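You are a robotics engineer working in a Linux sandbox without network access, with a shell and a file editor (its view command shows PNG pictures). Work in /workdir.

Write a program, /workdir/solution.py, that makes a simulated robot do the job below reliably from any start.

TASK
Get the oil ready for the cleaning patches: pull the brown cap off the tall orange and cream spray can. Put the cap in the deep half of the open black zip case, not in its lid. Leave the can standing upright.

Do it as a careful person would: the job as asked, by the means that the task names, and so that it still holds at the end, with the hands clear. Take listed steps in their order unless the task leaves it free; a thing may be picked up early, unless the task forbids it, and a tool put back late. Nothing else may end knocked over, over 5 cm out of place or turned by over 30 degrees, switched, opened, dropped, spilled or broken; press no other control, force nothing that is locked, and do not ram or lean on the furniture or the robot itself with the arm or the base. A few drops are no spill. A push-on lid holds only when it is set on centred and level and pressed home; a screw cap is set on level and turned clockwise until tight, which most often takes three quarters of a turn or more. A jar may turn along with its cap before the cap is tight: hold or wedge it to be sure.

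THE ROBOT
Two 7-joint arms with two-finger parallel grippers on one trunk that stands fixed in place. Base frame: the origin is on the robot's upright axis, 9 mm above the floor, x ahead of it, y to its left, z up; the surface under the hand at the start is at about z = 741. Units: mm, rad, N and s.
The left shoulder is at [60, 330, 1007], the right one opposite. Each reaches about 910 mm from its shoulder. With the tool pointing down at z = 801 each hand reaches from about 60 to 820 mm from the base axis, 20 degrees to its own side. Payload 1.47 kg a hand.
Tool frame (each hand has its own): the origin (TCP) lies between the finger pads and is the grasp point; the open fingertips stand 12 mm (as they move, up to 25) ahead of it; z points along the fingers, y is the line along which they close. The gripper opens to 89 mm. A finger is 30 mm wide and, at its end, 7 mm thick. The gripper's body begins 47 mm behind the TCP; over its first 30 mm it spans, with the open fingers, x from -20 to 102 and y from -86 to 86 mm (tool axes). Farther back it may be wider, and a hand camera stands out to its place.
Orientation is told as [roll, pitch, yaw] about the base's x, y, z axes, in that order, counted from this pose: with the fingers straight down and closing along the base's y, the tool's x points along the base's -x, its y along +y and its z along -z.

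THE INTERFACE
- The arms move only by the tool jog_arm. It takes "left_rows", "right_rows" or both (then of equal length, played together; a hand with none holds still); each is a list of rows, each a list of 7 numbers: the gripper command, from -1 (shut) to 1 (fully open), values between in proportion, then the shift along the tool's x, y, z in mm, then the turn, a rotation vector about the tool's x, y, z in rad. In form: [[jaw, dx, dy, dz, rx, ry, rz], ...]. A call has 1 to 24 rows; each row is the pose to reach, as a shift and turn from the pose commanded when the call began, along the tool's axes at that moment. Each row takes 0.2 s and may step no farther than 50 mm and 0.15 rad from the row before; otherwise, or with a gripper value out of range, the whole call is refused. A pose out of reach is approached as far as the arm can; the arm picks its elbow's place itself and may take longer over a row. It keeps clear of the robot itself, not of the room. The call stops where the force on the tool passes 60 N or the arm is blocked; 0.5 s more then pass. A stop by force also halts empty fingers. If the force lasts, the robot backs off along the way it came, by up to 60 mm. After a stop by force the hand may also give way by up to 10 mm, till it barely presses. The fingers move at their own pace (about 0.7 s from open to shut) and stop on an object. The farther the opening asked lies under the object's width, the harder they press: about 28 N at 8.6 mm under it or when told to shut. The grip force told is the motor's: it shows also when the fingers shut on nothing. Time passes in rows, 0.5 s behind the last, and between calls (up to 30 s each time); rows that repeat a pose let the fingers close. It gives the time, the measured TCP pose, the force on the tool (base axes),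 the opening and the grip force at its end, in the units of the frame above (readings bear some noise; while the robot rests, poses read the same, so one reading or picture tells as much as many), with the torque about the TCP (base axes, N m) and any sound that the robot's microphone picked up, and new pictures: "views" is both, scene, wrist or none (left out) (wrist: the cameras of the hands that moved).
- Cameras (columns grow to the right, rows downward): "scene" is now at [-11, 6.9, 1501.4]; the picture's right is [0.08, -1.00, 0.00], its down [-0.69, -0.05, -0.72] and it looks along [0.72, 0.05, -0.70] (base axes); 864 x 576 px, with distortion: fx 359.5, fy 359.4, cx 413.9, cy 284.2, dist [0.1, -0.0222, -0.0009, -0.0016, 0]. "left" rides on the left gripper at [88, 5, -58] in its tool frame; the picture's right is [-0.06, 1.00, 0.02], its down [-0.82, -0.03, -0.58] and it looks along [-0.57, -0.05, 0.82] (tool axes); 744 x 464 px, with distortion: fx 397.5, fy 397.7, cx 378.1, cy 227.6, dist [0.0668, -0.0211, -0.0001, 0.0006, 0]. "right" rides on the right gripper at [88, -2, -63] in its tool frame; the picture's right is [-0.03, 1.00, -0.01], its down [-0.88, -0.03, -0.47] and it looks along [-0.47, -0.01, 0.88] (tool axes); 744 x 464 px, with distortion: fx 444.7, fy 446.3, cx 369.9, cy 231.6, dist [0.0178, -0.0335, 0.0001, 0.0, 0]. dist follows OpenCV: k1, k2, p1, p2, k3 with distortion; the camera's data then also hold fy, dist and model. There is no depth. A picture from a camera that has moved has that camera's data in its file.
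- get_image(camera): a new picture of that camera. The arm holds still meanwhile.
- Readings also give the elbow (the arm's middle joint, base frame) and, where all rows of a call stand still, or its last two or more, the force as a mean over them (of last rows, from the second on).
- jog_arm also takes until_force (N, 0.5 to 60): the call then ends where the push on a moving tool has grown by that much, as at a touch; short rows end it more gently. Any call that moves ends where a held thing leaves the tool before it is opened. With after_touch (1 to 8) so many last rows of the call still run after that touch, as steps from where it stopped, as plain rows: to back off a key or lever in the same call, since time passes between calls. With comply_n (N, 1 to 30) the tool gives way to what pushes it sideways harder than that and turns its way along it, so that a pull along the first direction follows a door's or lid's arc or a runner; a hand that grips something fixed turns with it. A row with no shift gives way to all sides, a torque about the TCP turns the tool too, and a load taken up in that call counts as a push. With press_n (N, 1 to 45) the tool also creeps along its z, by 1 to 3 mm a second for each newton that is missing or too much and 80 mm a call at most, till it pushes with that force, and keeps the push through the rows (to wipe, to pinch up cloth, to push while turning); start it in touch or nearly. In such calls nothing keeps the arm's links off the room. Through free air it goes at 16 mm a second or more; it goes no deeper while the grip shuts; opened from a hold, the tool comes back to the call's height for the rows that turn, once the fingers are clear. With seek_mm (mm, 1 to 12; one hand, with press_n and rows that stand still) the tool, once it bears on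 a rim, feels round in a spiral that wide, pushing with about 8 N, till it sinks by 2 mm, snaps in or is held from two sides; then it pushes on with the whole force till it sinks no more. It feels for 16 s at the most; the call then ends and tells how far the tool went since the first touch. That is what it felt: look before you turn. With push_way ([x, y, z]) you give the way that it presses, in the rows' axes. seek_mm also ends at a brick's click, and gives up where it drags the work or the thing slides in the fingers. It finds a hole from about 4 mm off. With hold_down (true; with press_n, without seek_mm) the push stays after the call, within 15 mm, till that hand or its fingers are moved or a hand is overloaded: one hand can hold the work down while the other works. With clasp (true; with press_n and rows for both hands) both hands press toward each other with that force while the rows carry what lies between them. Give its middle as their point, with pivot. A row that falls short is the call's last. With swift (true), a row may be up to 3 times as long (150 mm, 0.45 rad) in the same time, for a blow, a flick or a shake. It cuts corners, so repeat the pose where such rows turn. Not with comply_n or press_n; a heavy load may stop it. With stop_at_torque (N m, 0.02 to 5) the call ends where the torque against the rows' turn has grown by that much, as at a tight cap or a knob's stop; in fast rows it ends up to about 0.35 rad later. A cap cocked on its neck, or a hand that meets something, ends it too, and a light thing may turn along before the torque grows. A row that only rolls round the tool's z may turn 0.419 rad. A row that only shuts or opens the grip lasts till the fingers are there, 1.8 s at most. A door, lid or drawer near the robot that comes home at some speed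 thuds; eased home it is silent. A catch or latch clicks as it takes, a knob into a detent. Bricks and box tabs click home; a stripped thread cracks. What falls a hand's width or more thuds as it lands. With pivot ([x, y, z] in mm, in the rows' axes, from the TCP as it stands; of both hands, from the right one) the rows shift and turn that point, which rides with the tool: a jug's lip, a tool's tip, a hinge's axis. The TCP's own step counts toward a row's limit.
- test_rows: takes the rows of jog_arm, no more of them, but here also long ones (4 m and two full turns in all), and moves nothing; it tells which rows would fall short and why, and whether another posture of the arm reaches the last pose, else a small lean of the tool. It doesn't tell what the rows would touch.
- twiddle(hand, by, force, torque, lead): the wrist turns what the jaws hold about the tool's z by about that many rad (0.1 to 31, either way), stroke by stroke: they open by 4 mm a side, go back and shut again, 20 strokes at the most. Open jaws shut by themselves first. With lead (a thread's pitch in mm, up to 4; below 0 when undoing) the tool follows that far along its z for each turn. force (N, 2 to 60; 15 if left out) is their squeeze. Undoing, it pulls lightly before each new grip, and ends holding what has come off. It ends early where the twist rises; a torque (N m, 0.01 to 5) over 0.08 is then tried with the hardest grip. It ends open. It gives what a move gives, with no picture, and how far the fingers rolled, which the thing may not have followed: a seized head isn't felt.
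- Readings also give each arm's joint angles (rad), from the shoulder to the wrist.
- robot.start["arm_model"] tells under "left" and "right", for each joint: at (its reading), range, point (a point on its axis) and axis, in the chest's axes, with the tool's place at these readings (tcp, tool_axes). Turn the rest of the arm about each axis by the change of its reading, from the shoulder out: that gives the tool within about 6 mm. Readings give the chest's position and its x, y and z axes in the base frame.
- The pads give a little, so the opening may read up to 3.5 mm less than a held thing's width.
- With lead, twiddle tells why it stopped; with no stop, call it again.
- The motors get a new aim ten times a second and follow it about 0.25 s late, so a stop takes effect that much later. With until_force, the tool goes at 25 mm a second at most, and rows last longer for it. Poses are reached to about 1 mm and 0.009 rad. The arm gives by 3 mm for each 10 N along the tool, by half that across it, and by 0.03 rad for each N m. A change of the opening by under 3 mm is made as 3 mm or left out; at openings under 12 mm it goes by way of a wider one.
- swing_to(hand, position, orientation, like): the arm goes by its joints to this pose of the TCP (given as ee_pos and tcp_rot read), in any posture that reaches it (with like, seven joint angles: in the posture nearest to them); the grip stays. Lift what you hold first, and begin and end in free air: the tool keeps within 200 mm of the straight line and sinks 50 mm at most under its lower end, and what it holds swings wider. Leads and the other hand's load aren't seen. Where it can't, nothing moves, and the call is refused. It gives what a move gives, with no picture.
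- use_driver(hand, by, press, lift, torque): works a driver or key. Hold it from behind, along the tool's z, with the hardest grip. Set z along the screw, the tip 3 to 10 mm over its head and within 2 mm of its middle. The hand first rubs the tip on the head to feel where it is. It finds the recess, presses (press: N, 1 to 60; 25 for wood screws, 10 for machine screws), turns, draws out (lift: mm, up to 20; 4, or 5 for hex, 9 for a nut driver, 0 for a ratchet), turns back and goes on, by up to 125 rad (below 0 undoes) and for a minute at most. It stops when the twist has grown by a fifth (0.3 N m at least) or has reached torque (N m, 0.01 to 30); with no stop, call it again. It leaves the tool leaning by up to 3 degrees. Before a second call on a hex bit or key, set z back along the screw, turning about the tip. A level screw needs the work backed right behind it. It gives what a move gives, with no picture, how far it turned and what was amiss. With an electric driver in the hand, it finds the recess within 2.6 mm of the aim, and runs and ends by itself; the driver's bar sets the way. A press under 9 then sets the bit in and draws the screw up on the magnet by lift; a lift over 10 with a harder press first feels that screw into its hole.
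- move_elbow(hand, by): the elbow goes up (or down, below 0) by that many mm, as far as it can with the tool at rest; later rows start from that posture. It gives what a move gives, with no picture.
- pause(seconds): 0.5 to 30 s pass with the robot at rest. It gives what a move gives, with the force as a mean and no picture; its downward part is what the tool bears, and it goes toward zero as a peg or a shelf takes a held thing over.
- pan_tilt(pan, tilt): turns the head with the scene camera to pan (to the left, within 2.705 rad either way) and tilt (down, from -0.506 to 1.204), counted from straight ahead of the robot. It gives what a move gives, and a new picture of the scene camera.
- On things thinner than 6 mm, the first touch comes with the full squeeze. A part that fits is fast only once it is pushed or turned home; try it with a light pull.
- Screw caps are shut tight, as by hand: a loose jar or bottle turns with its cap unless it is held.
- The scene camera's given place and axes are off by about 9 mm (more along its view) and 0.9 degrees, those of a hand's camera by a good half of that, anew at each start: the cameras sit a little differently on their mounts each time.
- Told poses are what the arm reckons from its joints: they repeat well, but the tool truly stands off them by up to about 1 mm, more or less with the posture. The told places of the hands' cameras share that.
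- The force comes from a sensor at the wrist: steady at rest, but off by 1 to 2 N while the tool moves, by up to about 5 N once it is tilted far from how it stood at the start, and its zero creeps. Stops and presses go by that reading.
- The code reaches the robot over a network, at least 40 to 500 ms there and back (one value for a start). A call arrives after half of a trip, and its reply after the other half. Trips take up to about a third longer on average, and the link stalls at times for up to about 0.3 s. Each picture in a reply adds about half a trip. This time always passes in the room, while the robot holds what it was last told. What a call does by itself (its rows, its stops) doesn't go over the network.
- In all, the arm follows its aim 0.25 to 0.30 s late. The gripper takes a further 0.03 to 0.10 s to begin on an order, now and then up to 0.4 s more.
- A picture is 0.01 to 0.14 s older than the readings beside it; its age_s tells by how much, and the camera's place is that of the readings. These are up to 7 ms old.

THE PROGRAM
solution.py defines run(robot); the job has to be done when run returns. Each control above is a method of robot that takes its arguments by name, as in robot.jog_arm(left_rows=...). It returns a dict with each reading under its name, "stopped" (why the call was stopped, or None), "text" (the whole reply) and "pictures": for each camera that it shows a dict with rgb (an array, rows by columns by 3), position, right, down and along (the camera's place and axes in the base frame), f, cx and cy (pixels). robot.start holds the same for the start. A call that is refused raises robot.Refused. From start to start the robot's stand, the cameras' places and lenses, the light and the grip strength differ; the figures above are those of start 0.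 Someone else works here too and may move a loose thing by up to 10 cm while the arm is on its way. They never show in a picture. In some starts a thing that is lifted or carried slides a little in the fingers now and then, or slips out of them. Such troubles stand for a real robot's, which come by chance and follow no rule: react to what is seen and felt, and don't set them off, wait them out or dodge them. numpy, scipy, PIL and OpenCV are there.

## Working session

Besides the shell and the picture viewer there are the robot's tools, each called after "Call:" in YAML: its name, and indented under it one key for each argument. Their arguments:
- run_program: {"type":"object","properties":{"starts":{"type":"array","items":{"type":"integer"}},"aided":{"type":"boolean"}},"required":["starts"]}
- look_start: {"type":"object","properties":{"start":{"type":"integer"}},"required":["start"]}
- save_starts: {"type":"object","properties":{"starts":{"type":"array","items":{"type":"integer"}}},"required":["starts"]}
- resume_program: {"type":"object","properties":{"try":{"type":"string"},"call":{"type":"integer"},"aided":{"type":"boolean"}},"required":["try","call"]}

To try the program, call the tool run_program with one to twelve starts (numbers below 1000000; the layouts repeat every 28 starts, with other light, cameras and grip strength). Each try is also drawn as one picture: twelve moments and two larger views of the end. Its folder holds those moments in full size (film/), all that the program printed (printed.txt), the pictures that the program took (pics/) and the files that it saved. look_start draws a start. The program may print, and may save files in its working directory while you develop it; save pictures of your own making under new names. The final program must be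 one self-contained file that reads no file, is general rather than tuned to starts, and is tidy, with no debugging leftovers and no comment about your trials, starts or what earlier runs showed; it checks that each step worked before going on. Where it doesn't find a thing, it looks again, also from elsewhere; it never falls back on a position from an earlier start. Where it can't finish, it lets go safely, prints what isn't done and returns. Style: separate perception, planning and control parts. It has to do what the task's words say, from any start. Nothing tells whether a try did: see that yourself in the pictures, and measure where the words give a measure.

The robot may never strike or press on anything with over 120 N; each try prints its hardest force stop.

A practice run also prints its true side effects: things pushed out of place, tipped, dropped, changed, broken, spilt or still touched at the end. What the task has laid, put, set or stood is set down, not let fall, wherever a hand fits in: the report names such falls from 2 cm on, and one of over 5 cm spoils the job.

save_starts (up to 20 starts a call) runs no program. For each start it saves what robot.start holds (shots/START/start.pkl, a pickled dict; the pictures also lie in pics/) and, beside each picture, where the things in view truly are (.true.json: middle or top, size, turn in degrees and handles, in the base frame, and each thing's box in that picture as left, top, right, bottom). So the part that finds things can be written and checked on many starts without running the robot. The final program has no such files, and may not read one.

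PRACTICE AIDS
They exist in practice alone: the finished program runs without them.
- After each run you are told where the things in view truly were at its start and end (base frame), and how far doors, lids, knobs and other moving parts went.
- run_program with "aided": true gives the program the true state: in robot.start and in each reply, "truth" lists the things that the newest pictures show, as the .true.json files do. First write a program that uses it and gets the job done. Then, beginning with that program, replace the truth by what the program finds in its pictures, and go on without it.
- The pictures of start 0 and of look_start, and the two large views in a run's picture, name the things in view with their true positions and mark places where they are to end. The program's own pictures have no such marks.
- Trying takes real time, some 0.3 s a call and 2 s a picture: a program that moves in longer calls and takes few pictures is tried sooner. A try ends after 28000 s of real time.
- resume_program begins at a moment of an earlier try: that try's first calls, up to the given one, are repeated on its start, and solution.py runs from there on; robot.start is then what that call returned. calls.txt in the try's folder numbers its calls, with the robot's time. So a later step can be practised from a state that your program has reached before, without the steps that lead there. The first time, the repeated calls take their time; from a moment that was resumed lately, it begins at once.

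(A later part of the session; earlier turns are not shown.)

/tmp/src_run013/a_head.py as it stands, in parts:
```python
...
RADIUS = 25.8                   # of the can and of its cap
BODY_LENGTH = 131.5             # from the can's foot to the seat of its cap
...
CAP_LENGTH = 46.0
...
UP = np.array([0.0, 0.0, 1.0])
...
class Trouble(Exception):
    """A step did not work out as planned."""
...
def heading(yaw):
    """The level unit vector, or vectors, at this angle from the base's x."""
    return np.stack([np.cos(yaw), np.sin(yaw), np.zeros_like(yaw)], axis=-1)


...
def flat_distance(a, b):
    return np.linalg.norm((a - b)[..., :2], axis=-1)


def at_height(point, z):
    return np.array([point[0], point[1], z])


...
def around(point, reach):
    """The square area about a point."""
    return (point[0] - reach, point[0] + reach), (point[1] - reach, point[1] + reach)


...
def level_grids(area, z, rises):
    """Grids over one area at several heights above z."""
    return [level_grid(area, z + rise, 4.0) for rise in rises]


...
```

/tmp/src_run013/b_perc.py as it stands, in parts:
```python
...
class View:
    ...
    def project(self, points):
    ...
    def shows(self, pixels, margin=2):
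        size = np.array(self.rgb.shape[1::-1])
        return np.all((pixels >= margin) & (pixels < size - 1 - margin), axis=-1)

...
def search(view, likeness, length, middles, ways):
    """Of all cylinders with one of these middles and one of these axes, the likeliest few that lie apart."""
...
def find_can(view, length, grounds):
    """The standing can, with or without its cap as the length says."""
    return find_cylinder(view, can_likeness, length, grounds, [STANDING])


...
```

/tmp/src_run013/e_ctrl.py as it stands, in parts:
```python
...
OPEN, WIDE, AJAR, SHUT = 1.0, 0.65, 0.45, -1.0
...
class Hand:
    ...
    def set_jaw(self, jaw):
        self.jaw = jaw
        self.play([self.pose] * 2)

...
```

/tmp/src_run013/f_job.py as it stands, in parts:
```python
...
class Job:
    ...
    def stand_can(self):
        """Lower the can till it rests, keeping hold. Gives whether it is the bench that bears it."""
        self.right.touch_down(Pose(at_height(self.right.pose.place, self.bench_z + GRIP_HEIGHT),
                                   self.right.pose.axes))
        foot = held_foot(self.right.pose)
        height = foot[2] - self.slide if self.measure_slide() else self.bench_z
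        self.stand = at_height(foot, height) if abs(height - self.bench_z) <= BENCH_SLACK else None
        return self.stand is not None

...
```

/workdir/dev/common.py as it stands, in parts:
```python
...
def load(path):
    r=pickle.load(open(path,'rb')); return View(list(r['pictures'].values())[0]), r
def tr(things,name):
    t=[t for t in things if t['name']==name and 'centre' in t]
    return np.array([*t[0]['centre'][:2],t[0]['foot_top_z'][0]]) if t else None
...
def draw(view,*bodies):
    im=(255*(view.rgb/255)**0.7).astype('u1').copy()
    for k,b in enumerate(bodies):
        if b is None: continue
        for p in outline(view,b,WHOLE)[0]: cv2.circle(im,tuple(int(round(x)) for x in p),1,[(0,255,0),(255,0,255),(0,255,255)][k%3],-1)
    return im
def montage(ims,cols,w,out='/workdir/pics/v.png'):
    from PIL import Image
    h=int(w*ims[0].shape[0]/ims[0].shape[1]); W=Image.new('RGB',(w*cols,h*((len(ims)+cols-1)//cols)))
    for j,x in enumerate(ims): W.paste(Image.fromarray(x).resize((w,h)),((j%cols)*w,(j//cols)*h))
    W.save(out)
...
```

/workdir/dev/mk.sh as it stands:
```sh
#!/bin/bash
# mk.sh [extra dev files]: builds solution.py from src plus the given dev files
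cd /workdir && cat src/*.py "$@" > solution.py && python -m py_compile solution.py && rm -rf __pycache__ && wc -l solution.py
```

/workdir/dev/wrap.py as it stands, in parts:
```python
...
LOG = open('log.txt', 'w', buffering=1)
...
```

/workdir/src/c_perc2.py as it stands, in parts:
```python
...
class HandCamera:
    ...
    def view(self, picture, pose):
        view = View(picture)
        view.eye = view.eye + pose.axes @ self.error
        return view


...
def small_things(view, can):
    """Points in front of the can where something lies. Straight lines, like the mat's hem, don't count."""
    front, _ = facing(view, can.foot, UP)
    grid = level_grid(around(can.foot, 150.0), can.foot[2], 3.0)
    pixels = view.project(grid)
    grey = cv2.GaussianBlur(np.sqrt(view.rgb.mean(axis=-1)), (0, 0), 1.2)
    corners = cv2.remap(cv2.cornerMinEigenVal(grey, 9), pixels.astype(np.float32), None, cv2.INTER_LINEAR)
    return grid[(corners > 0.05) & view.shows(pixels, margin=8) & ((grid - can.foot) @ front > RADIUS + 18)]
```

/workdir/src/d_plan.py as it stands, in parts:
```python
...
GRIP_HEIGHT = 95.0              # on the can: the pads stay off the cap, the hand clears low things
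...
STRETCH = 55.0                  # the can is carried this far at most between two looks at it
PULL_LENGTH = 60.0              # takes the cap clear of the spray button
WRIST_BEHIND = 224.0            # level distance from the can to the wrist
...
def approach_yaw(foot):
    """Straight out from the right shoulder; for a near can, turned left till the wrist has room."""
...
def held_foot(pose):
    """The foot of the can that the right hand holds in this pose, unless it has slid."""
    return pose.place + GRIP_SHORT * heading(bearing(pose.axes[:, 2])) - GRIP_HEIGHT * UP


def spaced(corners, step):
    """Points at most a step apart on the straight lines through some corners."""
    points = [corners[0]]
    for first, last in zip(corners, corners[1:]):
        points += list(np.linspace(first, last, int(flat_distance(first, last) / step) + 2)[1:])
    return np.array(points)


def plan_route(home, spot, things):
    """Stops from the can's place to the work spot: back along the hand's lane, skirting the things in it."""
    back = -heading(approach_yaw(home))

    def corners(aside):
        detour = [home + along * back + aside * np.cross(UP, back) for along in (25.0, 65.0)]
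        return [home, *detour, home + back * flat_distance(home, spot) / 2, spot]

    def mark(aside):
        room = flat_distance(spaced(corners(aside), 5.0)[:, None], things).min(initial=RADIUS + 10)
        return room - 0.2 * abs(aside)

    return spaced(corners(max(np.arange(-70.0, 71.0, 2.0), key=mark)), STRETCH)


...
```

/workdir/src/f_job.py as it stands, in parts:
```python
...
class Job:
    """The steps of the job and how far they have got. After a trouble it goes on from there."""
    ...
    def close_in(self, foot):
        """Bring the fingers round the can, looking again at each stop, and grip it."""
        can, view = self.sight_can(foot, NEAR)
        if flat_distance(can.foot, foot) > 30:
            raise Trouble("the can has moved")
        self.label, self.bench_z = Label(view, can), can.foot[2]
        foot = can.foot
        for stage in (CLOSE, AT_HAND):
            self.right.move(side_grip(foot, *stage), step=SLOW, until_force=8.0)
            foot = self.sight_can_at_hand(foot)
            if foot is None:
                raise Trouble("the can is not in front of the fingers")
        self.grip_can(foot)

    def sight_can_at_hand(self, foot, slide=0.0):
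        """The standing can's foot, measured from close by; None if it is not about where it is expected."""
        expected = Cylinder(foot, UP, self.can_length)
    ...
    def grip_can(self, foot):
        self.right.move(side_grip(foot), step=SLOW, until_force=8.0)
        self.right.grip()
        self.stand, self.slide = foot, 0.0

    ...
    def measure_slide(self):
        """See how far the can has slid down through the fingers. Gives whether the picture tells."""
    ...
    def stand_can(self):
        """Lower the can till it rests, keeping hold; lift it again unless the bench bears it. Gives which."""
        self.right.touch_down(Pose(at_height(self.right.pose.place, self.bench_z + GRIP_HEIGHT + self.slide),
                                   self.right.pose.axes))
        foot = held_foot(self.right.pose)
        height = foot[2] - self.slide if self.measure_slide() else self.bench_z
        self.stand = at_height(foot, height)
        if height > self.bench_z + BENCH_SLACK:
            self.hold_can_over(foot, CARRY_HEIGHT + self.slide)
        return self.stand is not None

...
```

```bash
cd /workdir && cat > dev/t31.py <<'E'
exec(open('/workdir/dev/common.py').read())
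import re,os
ims=[]
for d in sorted(sum((glob.glob(p) for p in sys.argv[1:]),[])):
    if not os.path.exists(d+'/log.txt'): continue
    m=re.search(r'^(\d+) get_image +right',open(d+'/log.txt').read(),re.M)
    if not m: continue
    v,r=load(f'{d}/p{int(m.group(1)):03d}.pkl')
    t=tr(r['truth'],'gun oil can')
    can=find_can(v,BODY_LENGTH+CAP_LENGTH,level_grids(around(t,60),t[2],(0,)))
    th=small_things(v,can); route=plan_route(can.foot,np.array([424.,-160,748]),th)
    h=heading(approach_yaw(can.foot)); l=np.cross(UP,h)
    mag=[x for x in r['truth'] if 'mag' in x['name']][0]; c=np.array(mag['centre'])-t+can.foot
    room=flat_distance(spaced(list(route),2.0),c).min()-RADIUS-mag['size'][0]/2
    print(d,len(th),'aside',((route[1:4]-can.foot)@l).round(),'room',round(room,1),len(route))
    im=draw(v)
    for p in v.project(th): cv2.circle(im,tuple(map(int,p)),1,(255,0,0),-1)
    for q in route[1:4]:
        for p in v.project(at_height(q,can.foot[2])+RADIUS*heading(np.linspace(0,6.28,60))): cv2.circle(im,tuple(map(int,p)),1,(0,255,0),-1)
    ims.append(im[::-1,::-1].copy())
montage(ims[:12],4,460)
E
python dev/t31.py 'runs/008*' 'runs/010*' 'runs/013*'; cat dev/faults.py dev/fsel.py; python - <<'E'
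import glob,re,os
for d in sorted(glob.glob('/workdir/runs/01*')):
    L=open(d+'/log.txt').read()
    print(os.path.basename(d),' '.join(x.replace('.00','') for x in re.findall(r'> slide (\S+)',L)))
E
```

```text
runs/008_start28 24 aside [-34. -34. -25.] room 10.9 12
runs/008_start29 75 aside [-40. -40. -30.] room 10.7 13
runs/008_start30 0 aside [ 0. -0.  0.] room -19.7 12
runs/008_start31 57 aside [-32. -32. -24.] room 9.8 13
runs/008_start32 25 aside [-28. -28. -21.] room 13.4 12
runs/008_start33 30 aside [-36. -36. -27.] room 9.0 12
runs/008_start34 56 aside [-32. -32. -24.] room 8.0 13
runs/008_start35 0 aside [ 0. -0. -0.] room -24.8 12
runs/008_start36 40 aside [-44. -44. -33.] room 10.2 12
runs/008_start37 37 aside [-38. -38. -28.] room 9.0 12
runs/008_start38 13 aside [-20. -20. -15.] room -4.5 12
runs/008_start39 47 aside [-32. -32. -24.] room 10.4 12
runs/010_start56 34 aside [-34. -34. -26.] room 11.1 12
runs/010_start57 52 aside [-36. -36. -27.] room 8.7 13
runs/010_start58 3 aside [-24. -24. -18.] room 4.4 12
runs/010_start60 26 aside [-14. -14. -10.] room -0.9 12
runs/010_start61 29 aside [-36. -36. -27.] room 9.2 12
runs/010_start62 26 aside [-32. -32. -24.] room 8.0 13
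runs/010_start63 0 aside [-0.  0.  0.] room -24.6 12
runs/013_start85 32 aside [-34. -34. -25.] room 7.4 13
runs/013_start89 11 aside [-20. -20. -15.] room -7.1 12
runs/013_start91 35 aside [-32. -32. -24.] room 7.3 12
runs/013_start92 0 aside [0. 0. 0.] room -32.6 13
runs/013_start93 31 aside [-22. -22. -17.] room -4.9 12
runs/013_start94 36 aside [-38. -38. -28.] room 11.8 12


# ---- dev only: deliberate faults, chosen by the layout's start pose, to test the recovery ----
_state = {'n': 0, 'done': False}
def _loosen(s, h, jaw=0.25):
    s.r.jog_arm(**{h + '_rows': [[jaw, 0, 0, 0, 0, 0, 0]] * 3}); s.r.jog_arm(**{h + '_rows': [[-1, 0, 0, 0, 0, 0, 0]] * 2}); s.n += 2
    print('## FAULT', h, file=LOG); _state['done'] = True
def HOOK(s, name, k):
    if name != 'jog_arm' or _state['done']: return
    can = [t['centre'] for t in s.start['truth'] if t['name'] == 'gun oil can'][0]
    kind, nth, rows = FAULTS.get(int(can[1]), (None, 0, 0))
    names = [f.name for f in traceback.extract_stack()]
    hand = {'out': 'right', 'back': 'right', 'cap': 'left', 'pull': 'left'}.get(kind)
    want = {'out': ('bring_can', 'hold_can_over'), 'back': ('return_can', 'hold_can_over'), 'cap': ('stow_cap',), 'pull': ('pull_cap', 'move')}.get(kind, ('-',))
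    if all(w in names for w in want) and k.get(hand + '_rows', [[0]])[0][0] == -1:
        _state['n'] += 1
        if _state['n'] == nth:
            if rows:
                s.r.jog_arm(**{hand + '_rows': k[hand + '_rows'][:rows]}); s.n += 1
                k = {hand + '_rows': [[-1, 0, 0, 0, 0, 0, 0]]}
            _loosen(s, hand, 0.3)
            return k
def _kind(job):
    can = [t['centre'] for t in job.link.robot.start['truth'] if t['name'] == 'gun oil can'][0]
    return FAULTS.get(int(can[1]), (None,))[0]
_locate, _sight, _play, _stow = Job.locate_case, Job.sight_can, Hand.play, Job.stow_cap
def _locate2(job):
    _locate(job)
    if _kind(job) == 'letgo' or _kind(job) == 'case' and not _state['done']:
        _state['done'] = True; d = np.array([50., -70., 0.]); print('## FAULT case', file=LOG)
        job.tin = job.tin + d; job.case = Case(job.case.middle + d, job.case.yaw)
def _sight2(job, foot, stage):
    can, view = _sight(job, foot, stage)
    if _kind(job) == 'moved' and not _state['done']:
        _state['done'] = True; print('## FAULT moved', file=LOG); can = replace(can, foot=can.foot + [-30., -90., 0.])
    return can, view
def _play2(hand, poses, **o):
    if _kind(hand) == 'nopull' and not _state['done'] and traceback.extract_stack()[-2].name == 'pull_cap':
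        _state['done'] = True; print('## FAULT nopull', file=LOG); return 'fake'
    return _play(hand, poses, **o)
Job.locate_case, Job.sight_can, Hand.play = _locate2, _sight2, _play2
FAULTS = {-243: ('out', 7, 0), -331: ('back', 5, 0), -233: ('case', 1, 0), -62: ('nopull', 1, 0), -284: ('moved', 1, 0), -269: ('letgo', 1, 0), -152: ('out', 2, 0)}
010_start56 2 2 2 2 2 1 51 51 1 1 1 1 1 1 1 1 1 1 1 1 1 1 1 1 1 1 1 1 1 0 0 1 1 1
010_start57 1 1 1 1 1 1 1 1 0 1 1 1 1 1 1 0 0 1 0 1 0 51 51 -2 -2 -2 -2 -2 -2 -2 -1 -2 -1 -1 -2 -1 None
010_start58 -3 -4 -4 -4 -4 -4 -4 -4 -3 -4 -4 -4 -4 -4 -3 -4 -4 -4 -4 -4 -3 -4 -4 -4 -4 -4 -4 -4 -4 -3 -4 -4 -4 -4
010_start60 1 6 7 6 6 6 6 6 6 6 6 12 12 13 13 5 5 5 5 5 5 4 5 104 104 6 4 None None 105 105 7 13
010_start61 0 0 0 0 0 0 -1 0 0 0 0 0 0 0 0 0 0 0 0 0 0 0 -1 0 0 0 0 0 0 0 0 0
010_start62 -1 -2 -1 -1 -1 -1 -1 -1 -1 -1 -1 1 0 0 1 0 1 1 1 1 1 1 2 1 1 1 1 1 1 4 5 5
010_start63 0 48 48 1 0 0 1 1 1 1 0 1 0 1 0 1 1 0 0 1 0 0 1 1 0 1 1 1 0 1Traceback (most recent call last):
  File "<stdin>", line 3, in <module>
FileNotFoundError: [Errno 2] No such file or directory: '/workdir/runs/011_start58/log.txt'
```

View /workdir/pics/v.png

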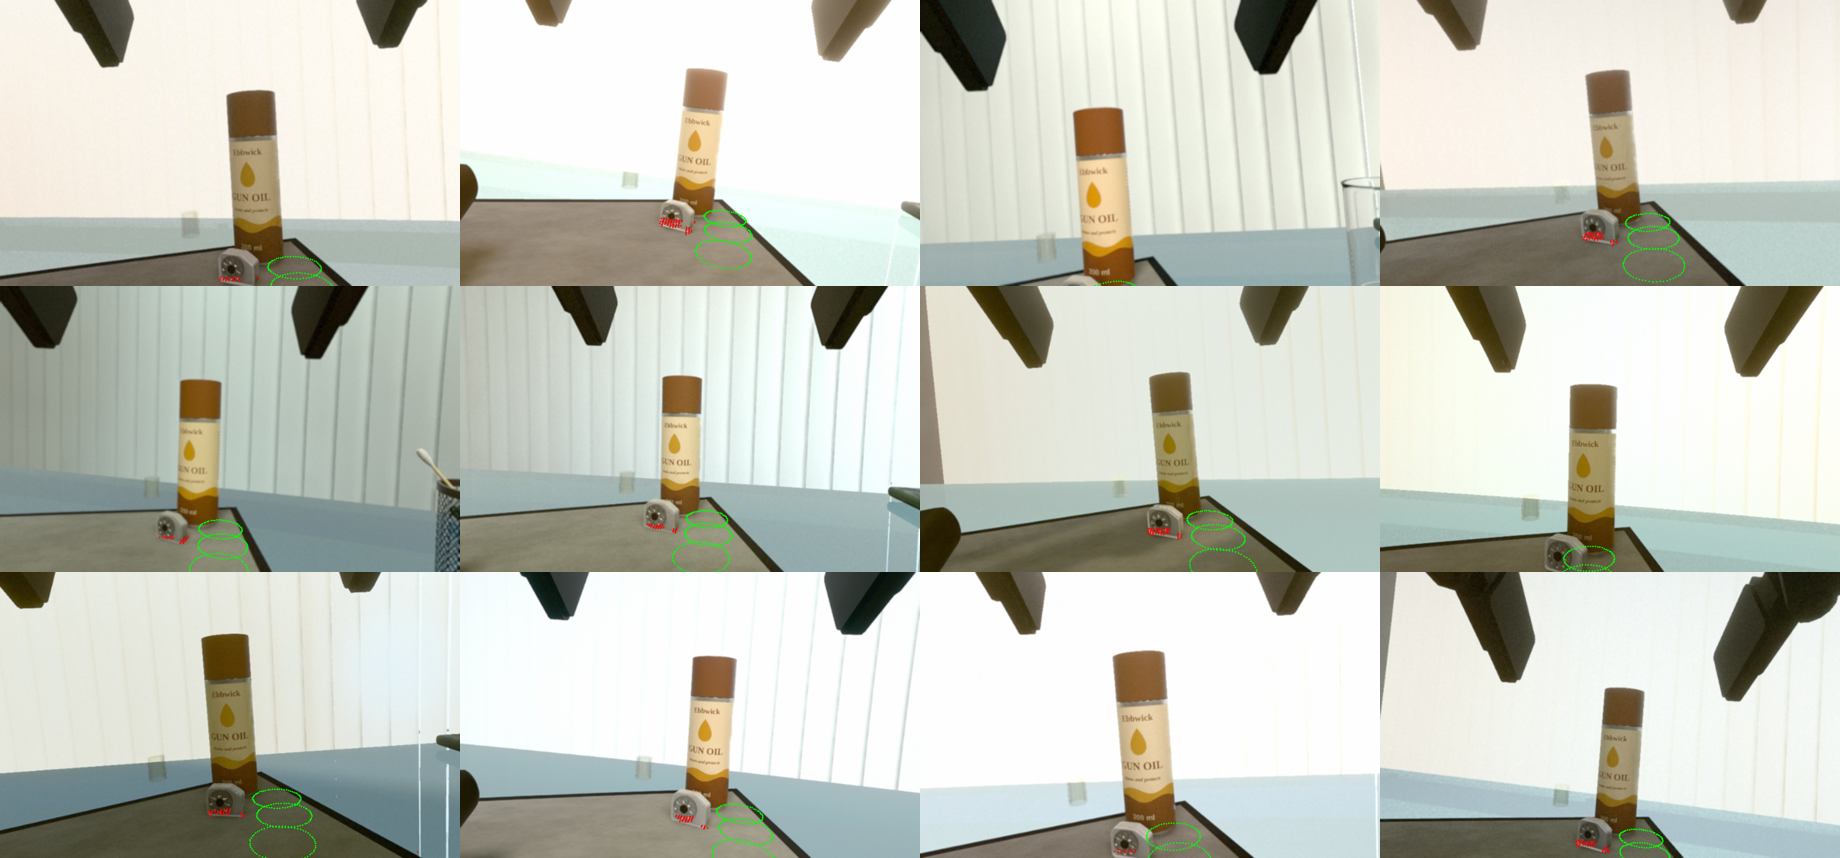

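```bash
cd /workdir && python - <<'E'
def sub(path, old, new):
    s=open(path).read(); assert s.count(old)==1,(path,old,s.count(old)); open(path,'w').write(s.replace(old,new))
sub('src/c_perc2.py','''    return grid[(corners > 0.05) & view.shows(pixels, margin=8) & ((grid - can.foot) @ front > RADIUS + 18)]
''','''    corners *= view.shows(pixels, margin=8) & ((grid - can.foot) @ front > RADIUS + 18)
    return grid[ndimage.binary_propagation(corners > 0.06, np.ones((3, 3)), mask=corners > 0.008)]
''')
p='src/f_job.py'
sub(p,'''self.bench_z + GRIP_HEIGHT + self.slide),
''','''self.bench_z + GRIP_HEIGHT),
''')
sub(p,'''                raise Trouble("the can is not in front of the fingers")
        self.grip_can(foot)
''','''                raise Trouble("the can is not in front of the fingers")
        self.grip_can(foot)
        self.measure_slide()
        self.bench_z -= self.slide      # the can has not been lifted yet, so this is where its foot rests
''')
sub('src/d_plan.py','initial=RADIUS + 10','initial=RADIUS + 9')
E
python dev/t31.py 'runs/00[89]*' 'runs/01*' | awk '{printf "%s | ", $0; if (NR%2==0) print ""}' | sed 's/runs.//g'
```

```text
008_start28 36 aside [-36. -36. -27.] room 11.7 12 | 008_start29 138 aside [-42. -42. -31.] room 11.0 13 | 
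008_start30 0 aside [ 0. -0.  0.] room -19.7 12 | 008_start31 116 aside [-38. -38. -29.] room 10.7 13 | 
008_start32 58 aside [-28. -28. -21.] room 13.4 12 | 008_start33 89 aside [-46. -46. -35.] room 10.4 12 | 
008_start34 115 aside [-38. -38. -28.] room 11.1 13 | 008_start35 0 aside [ 0. -0. -0.] room -24.8 12 | 
008_start36 71 aside [-46. -46. -35.] room 10.5 12 | 008_start37 92 aside [-42. -42. -31.] room 9.6 12 | 
008_start38 15 aside [-22. -22. -16.] room -2.5 12 | 008_start39 102 aside [-38. -38. -29.] room 11.7 12 | 
009_start28 9 aside [-18. -18. -13.] room -5.1 12 | 009_start29 106 aside [-42. -42. -32.] room 11.0 13 | 
009_start30 0 aside [-0.  0.  0.] room -19.7 12 | 009_start31 113 aside [-40. -40. -30.] room 10.9 12 | 
009_start32 56 aside [-28. -28. -21.] room 13.4 12 | 009_start33 85 aside [-44. -44. -33.] room 10.2 12 | 
010_start56 83 aside [-40. -40. -30.] room 12.3 12 | 010_start57 81 aside [-42. -42. -31.] room 10.8 13 | 
010_start58 2 aside [-6. -6. -5.] room -13.6 12 | 010_start60 57 aside [-34. -34. -26.] room 14.3 12 | 
010_start61 79 aside [-44. -44. -33.] room 10.3 12 | 010_start62 46 aside [-34. -34. -26.] room 10.0 13 | 
010_start63 0 aside [-0.  0.  0.] room -24.6 12 | 012_start58 2 aside [-6. -6. -4.] room -13.7 12 | 
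012_start84 96 aside [-36. -36. -27.] room 11.7 12 | 012_start85 74 aside [-42. -42. -31.] room 11.0 13 | 
012_start87 0 aside [-0.  0. -0.] room -22.3 12 | 012_start89 27 aside [-22. -22. -16.] room -5.1 12 | 
012_start90 61 aside [-38. -38. -29.] room 11.2 13 | 013_start85 69 aside [-38. -38. -28.] room 10.3 13 | 
013_start89 16 aside [-22. -22. -17.] room -5.1 12 | 013_start91 81 aside [-36. -36. -27.] room 9.4 12 | 
013_start92 0 aside [0. 0. 0.] room -32.6 13 | 013_start93 59 aside [-26. -26. -19.] room -0.9 12 | 
013_start94 90 aside [-40. -40. -30.] room 12.1 12 | 
```

```bash
cd /workdir && python dev/t31.py 'runs/013_start89' 'runs/013_start93' 'runs/012_start89' 'runs/009_start28' >/dev/null; cat > dev/faults2.py <<'E'


# ---- dev only: let the can drop at (or half way to) every stop ----
MODES = {-243: ('at', 'at'), -331: ('at', 'at'), -233: ('mid', None), -62: ('at', 'mid'), -255: ('mid', 'mid'), -215: ('at', 'at')}
_hold = Job.hold_can_over
def _hold2(job, point, rise):
    can = [t['centre'] for t in job.link.robot.start['truth'] if t['name'] == 'gun oil can'][0]
    mode = MODES.get(int(can[1]), (None, None))[job.cap_off]
    here = held_foot(job.right.pose)
    if mode and job.stand is None and flat_distance(here, point) > 15:
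        _hold(job, point if mode == 'at' else (here + point) / 2, rise)
        print('## FAULT', file=LOG)
        job.right.set_jaw(0.3); job.right.set_jaw(SHUT)
        if mode == 'at': return
    _hold(job, point, rise)
Job.hold_can_over = _hold2
E
dev/mk.sh dev/wrap.py dev/faults2.py
```

```text
1235 solution.py
```

View /workdir/pics/v.png

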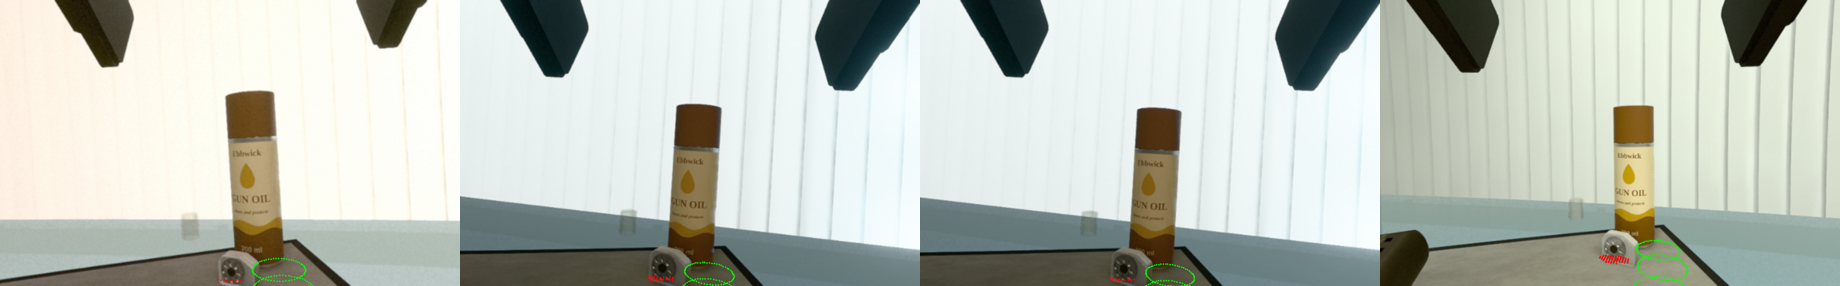

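```bash
cd /workdir && python - <<'E'
def sub(path, old, new):
    s=open(path).read(); assert s.count(old)==1,(path,old,s.count(old)); open(path,'w').write(s.replace(old,new))
p='src/d_plan.py'
sub(p,'room - 0.2 * abs(aside)','room - 0.1 * abs(aside)')
sub(p,'max(np.arange(-70.0, 71.0, 2.0), key=mark)','max(SIDE_STEPS, key=mark)')
sub(p,'PULL_LENGTH = 60.0 ','SIDE_STEPS = (0, 38, -38, 46, -46, 54, -54, 66, -66)        # by which it may skirt a thing\nPULL_LENGTH = 60.0 ')
E
dev/mk.sh dev/wrap.py dev/faults2.py
```

```text
1236 solution.py
```

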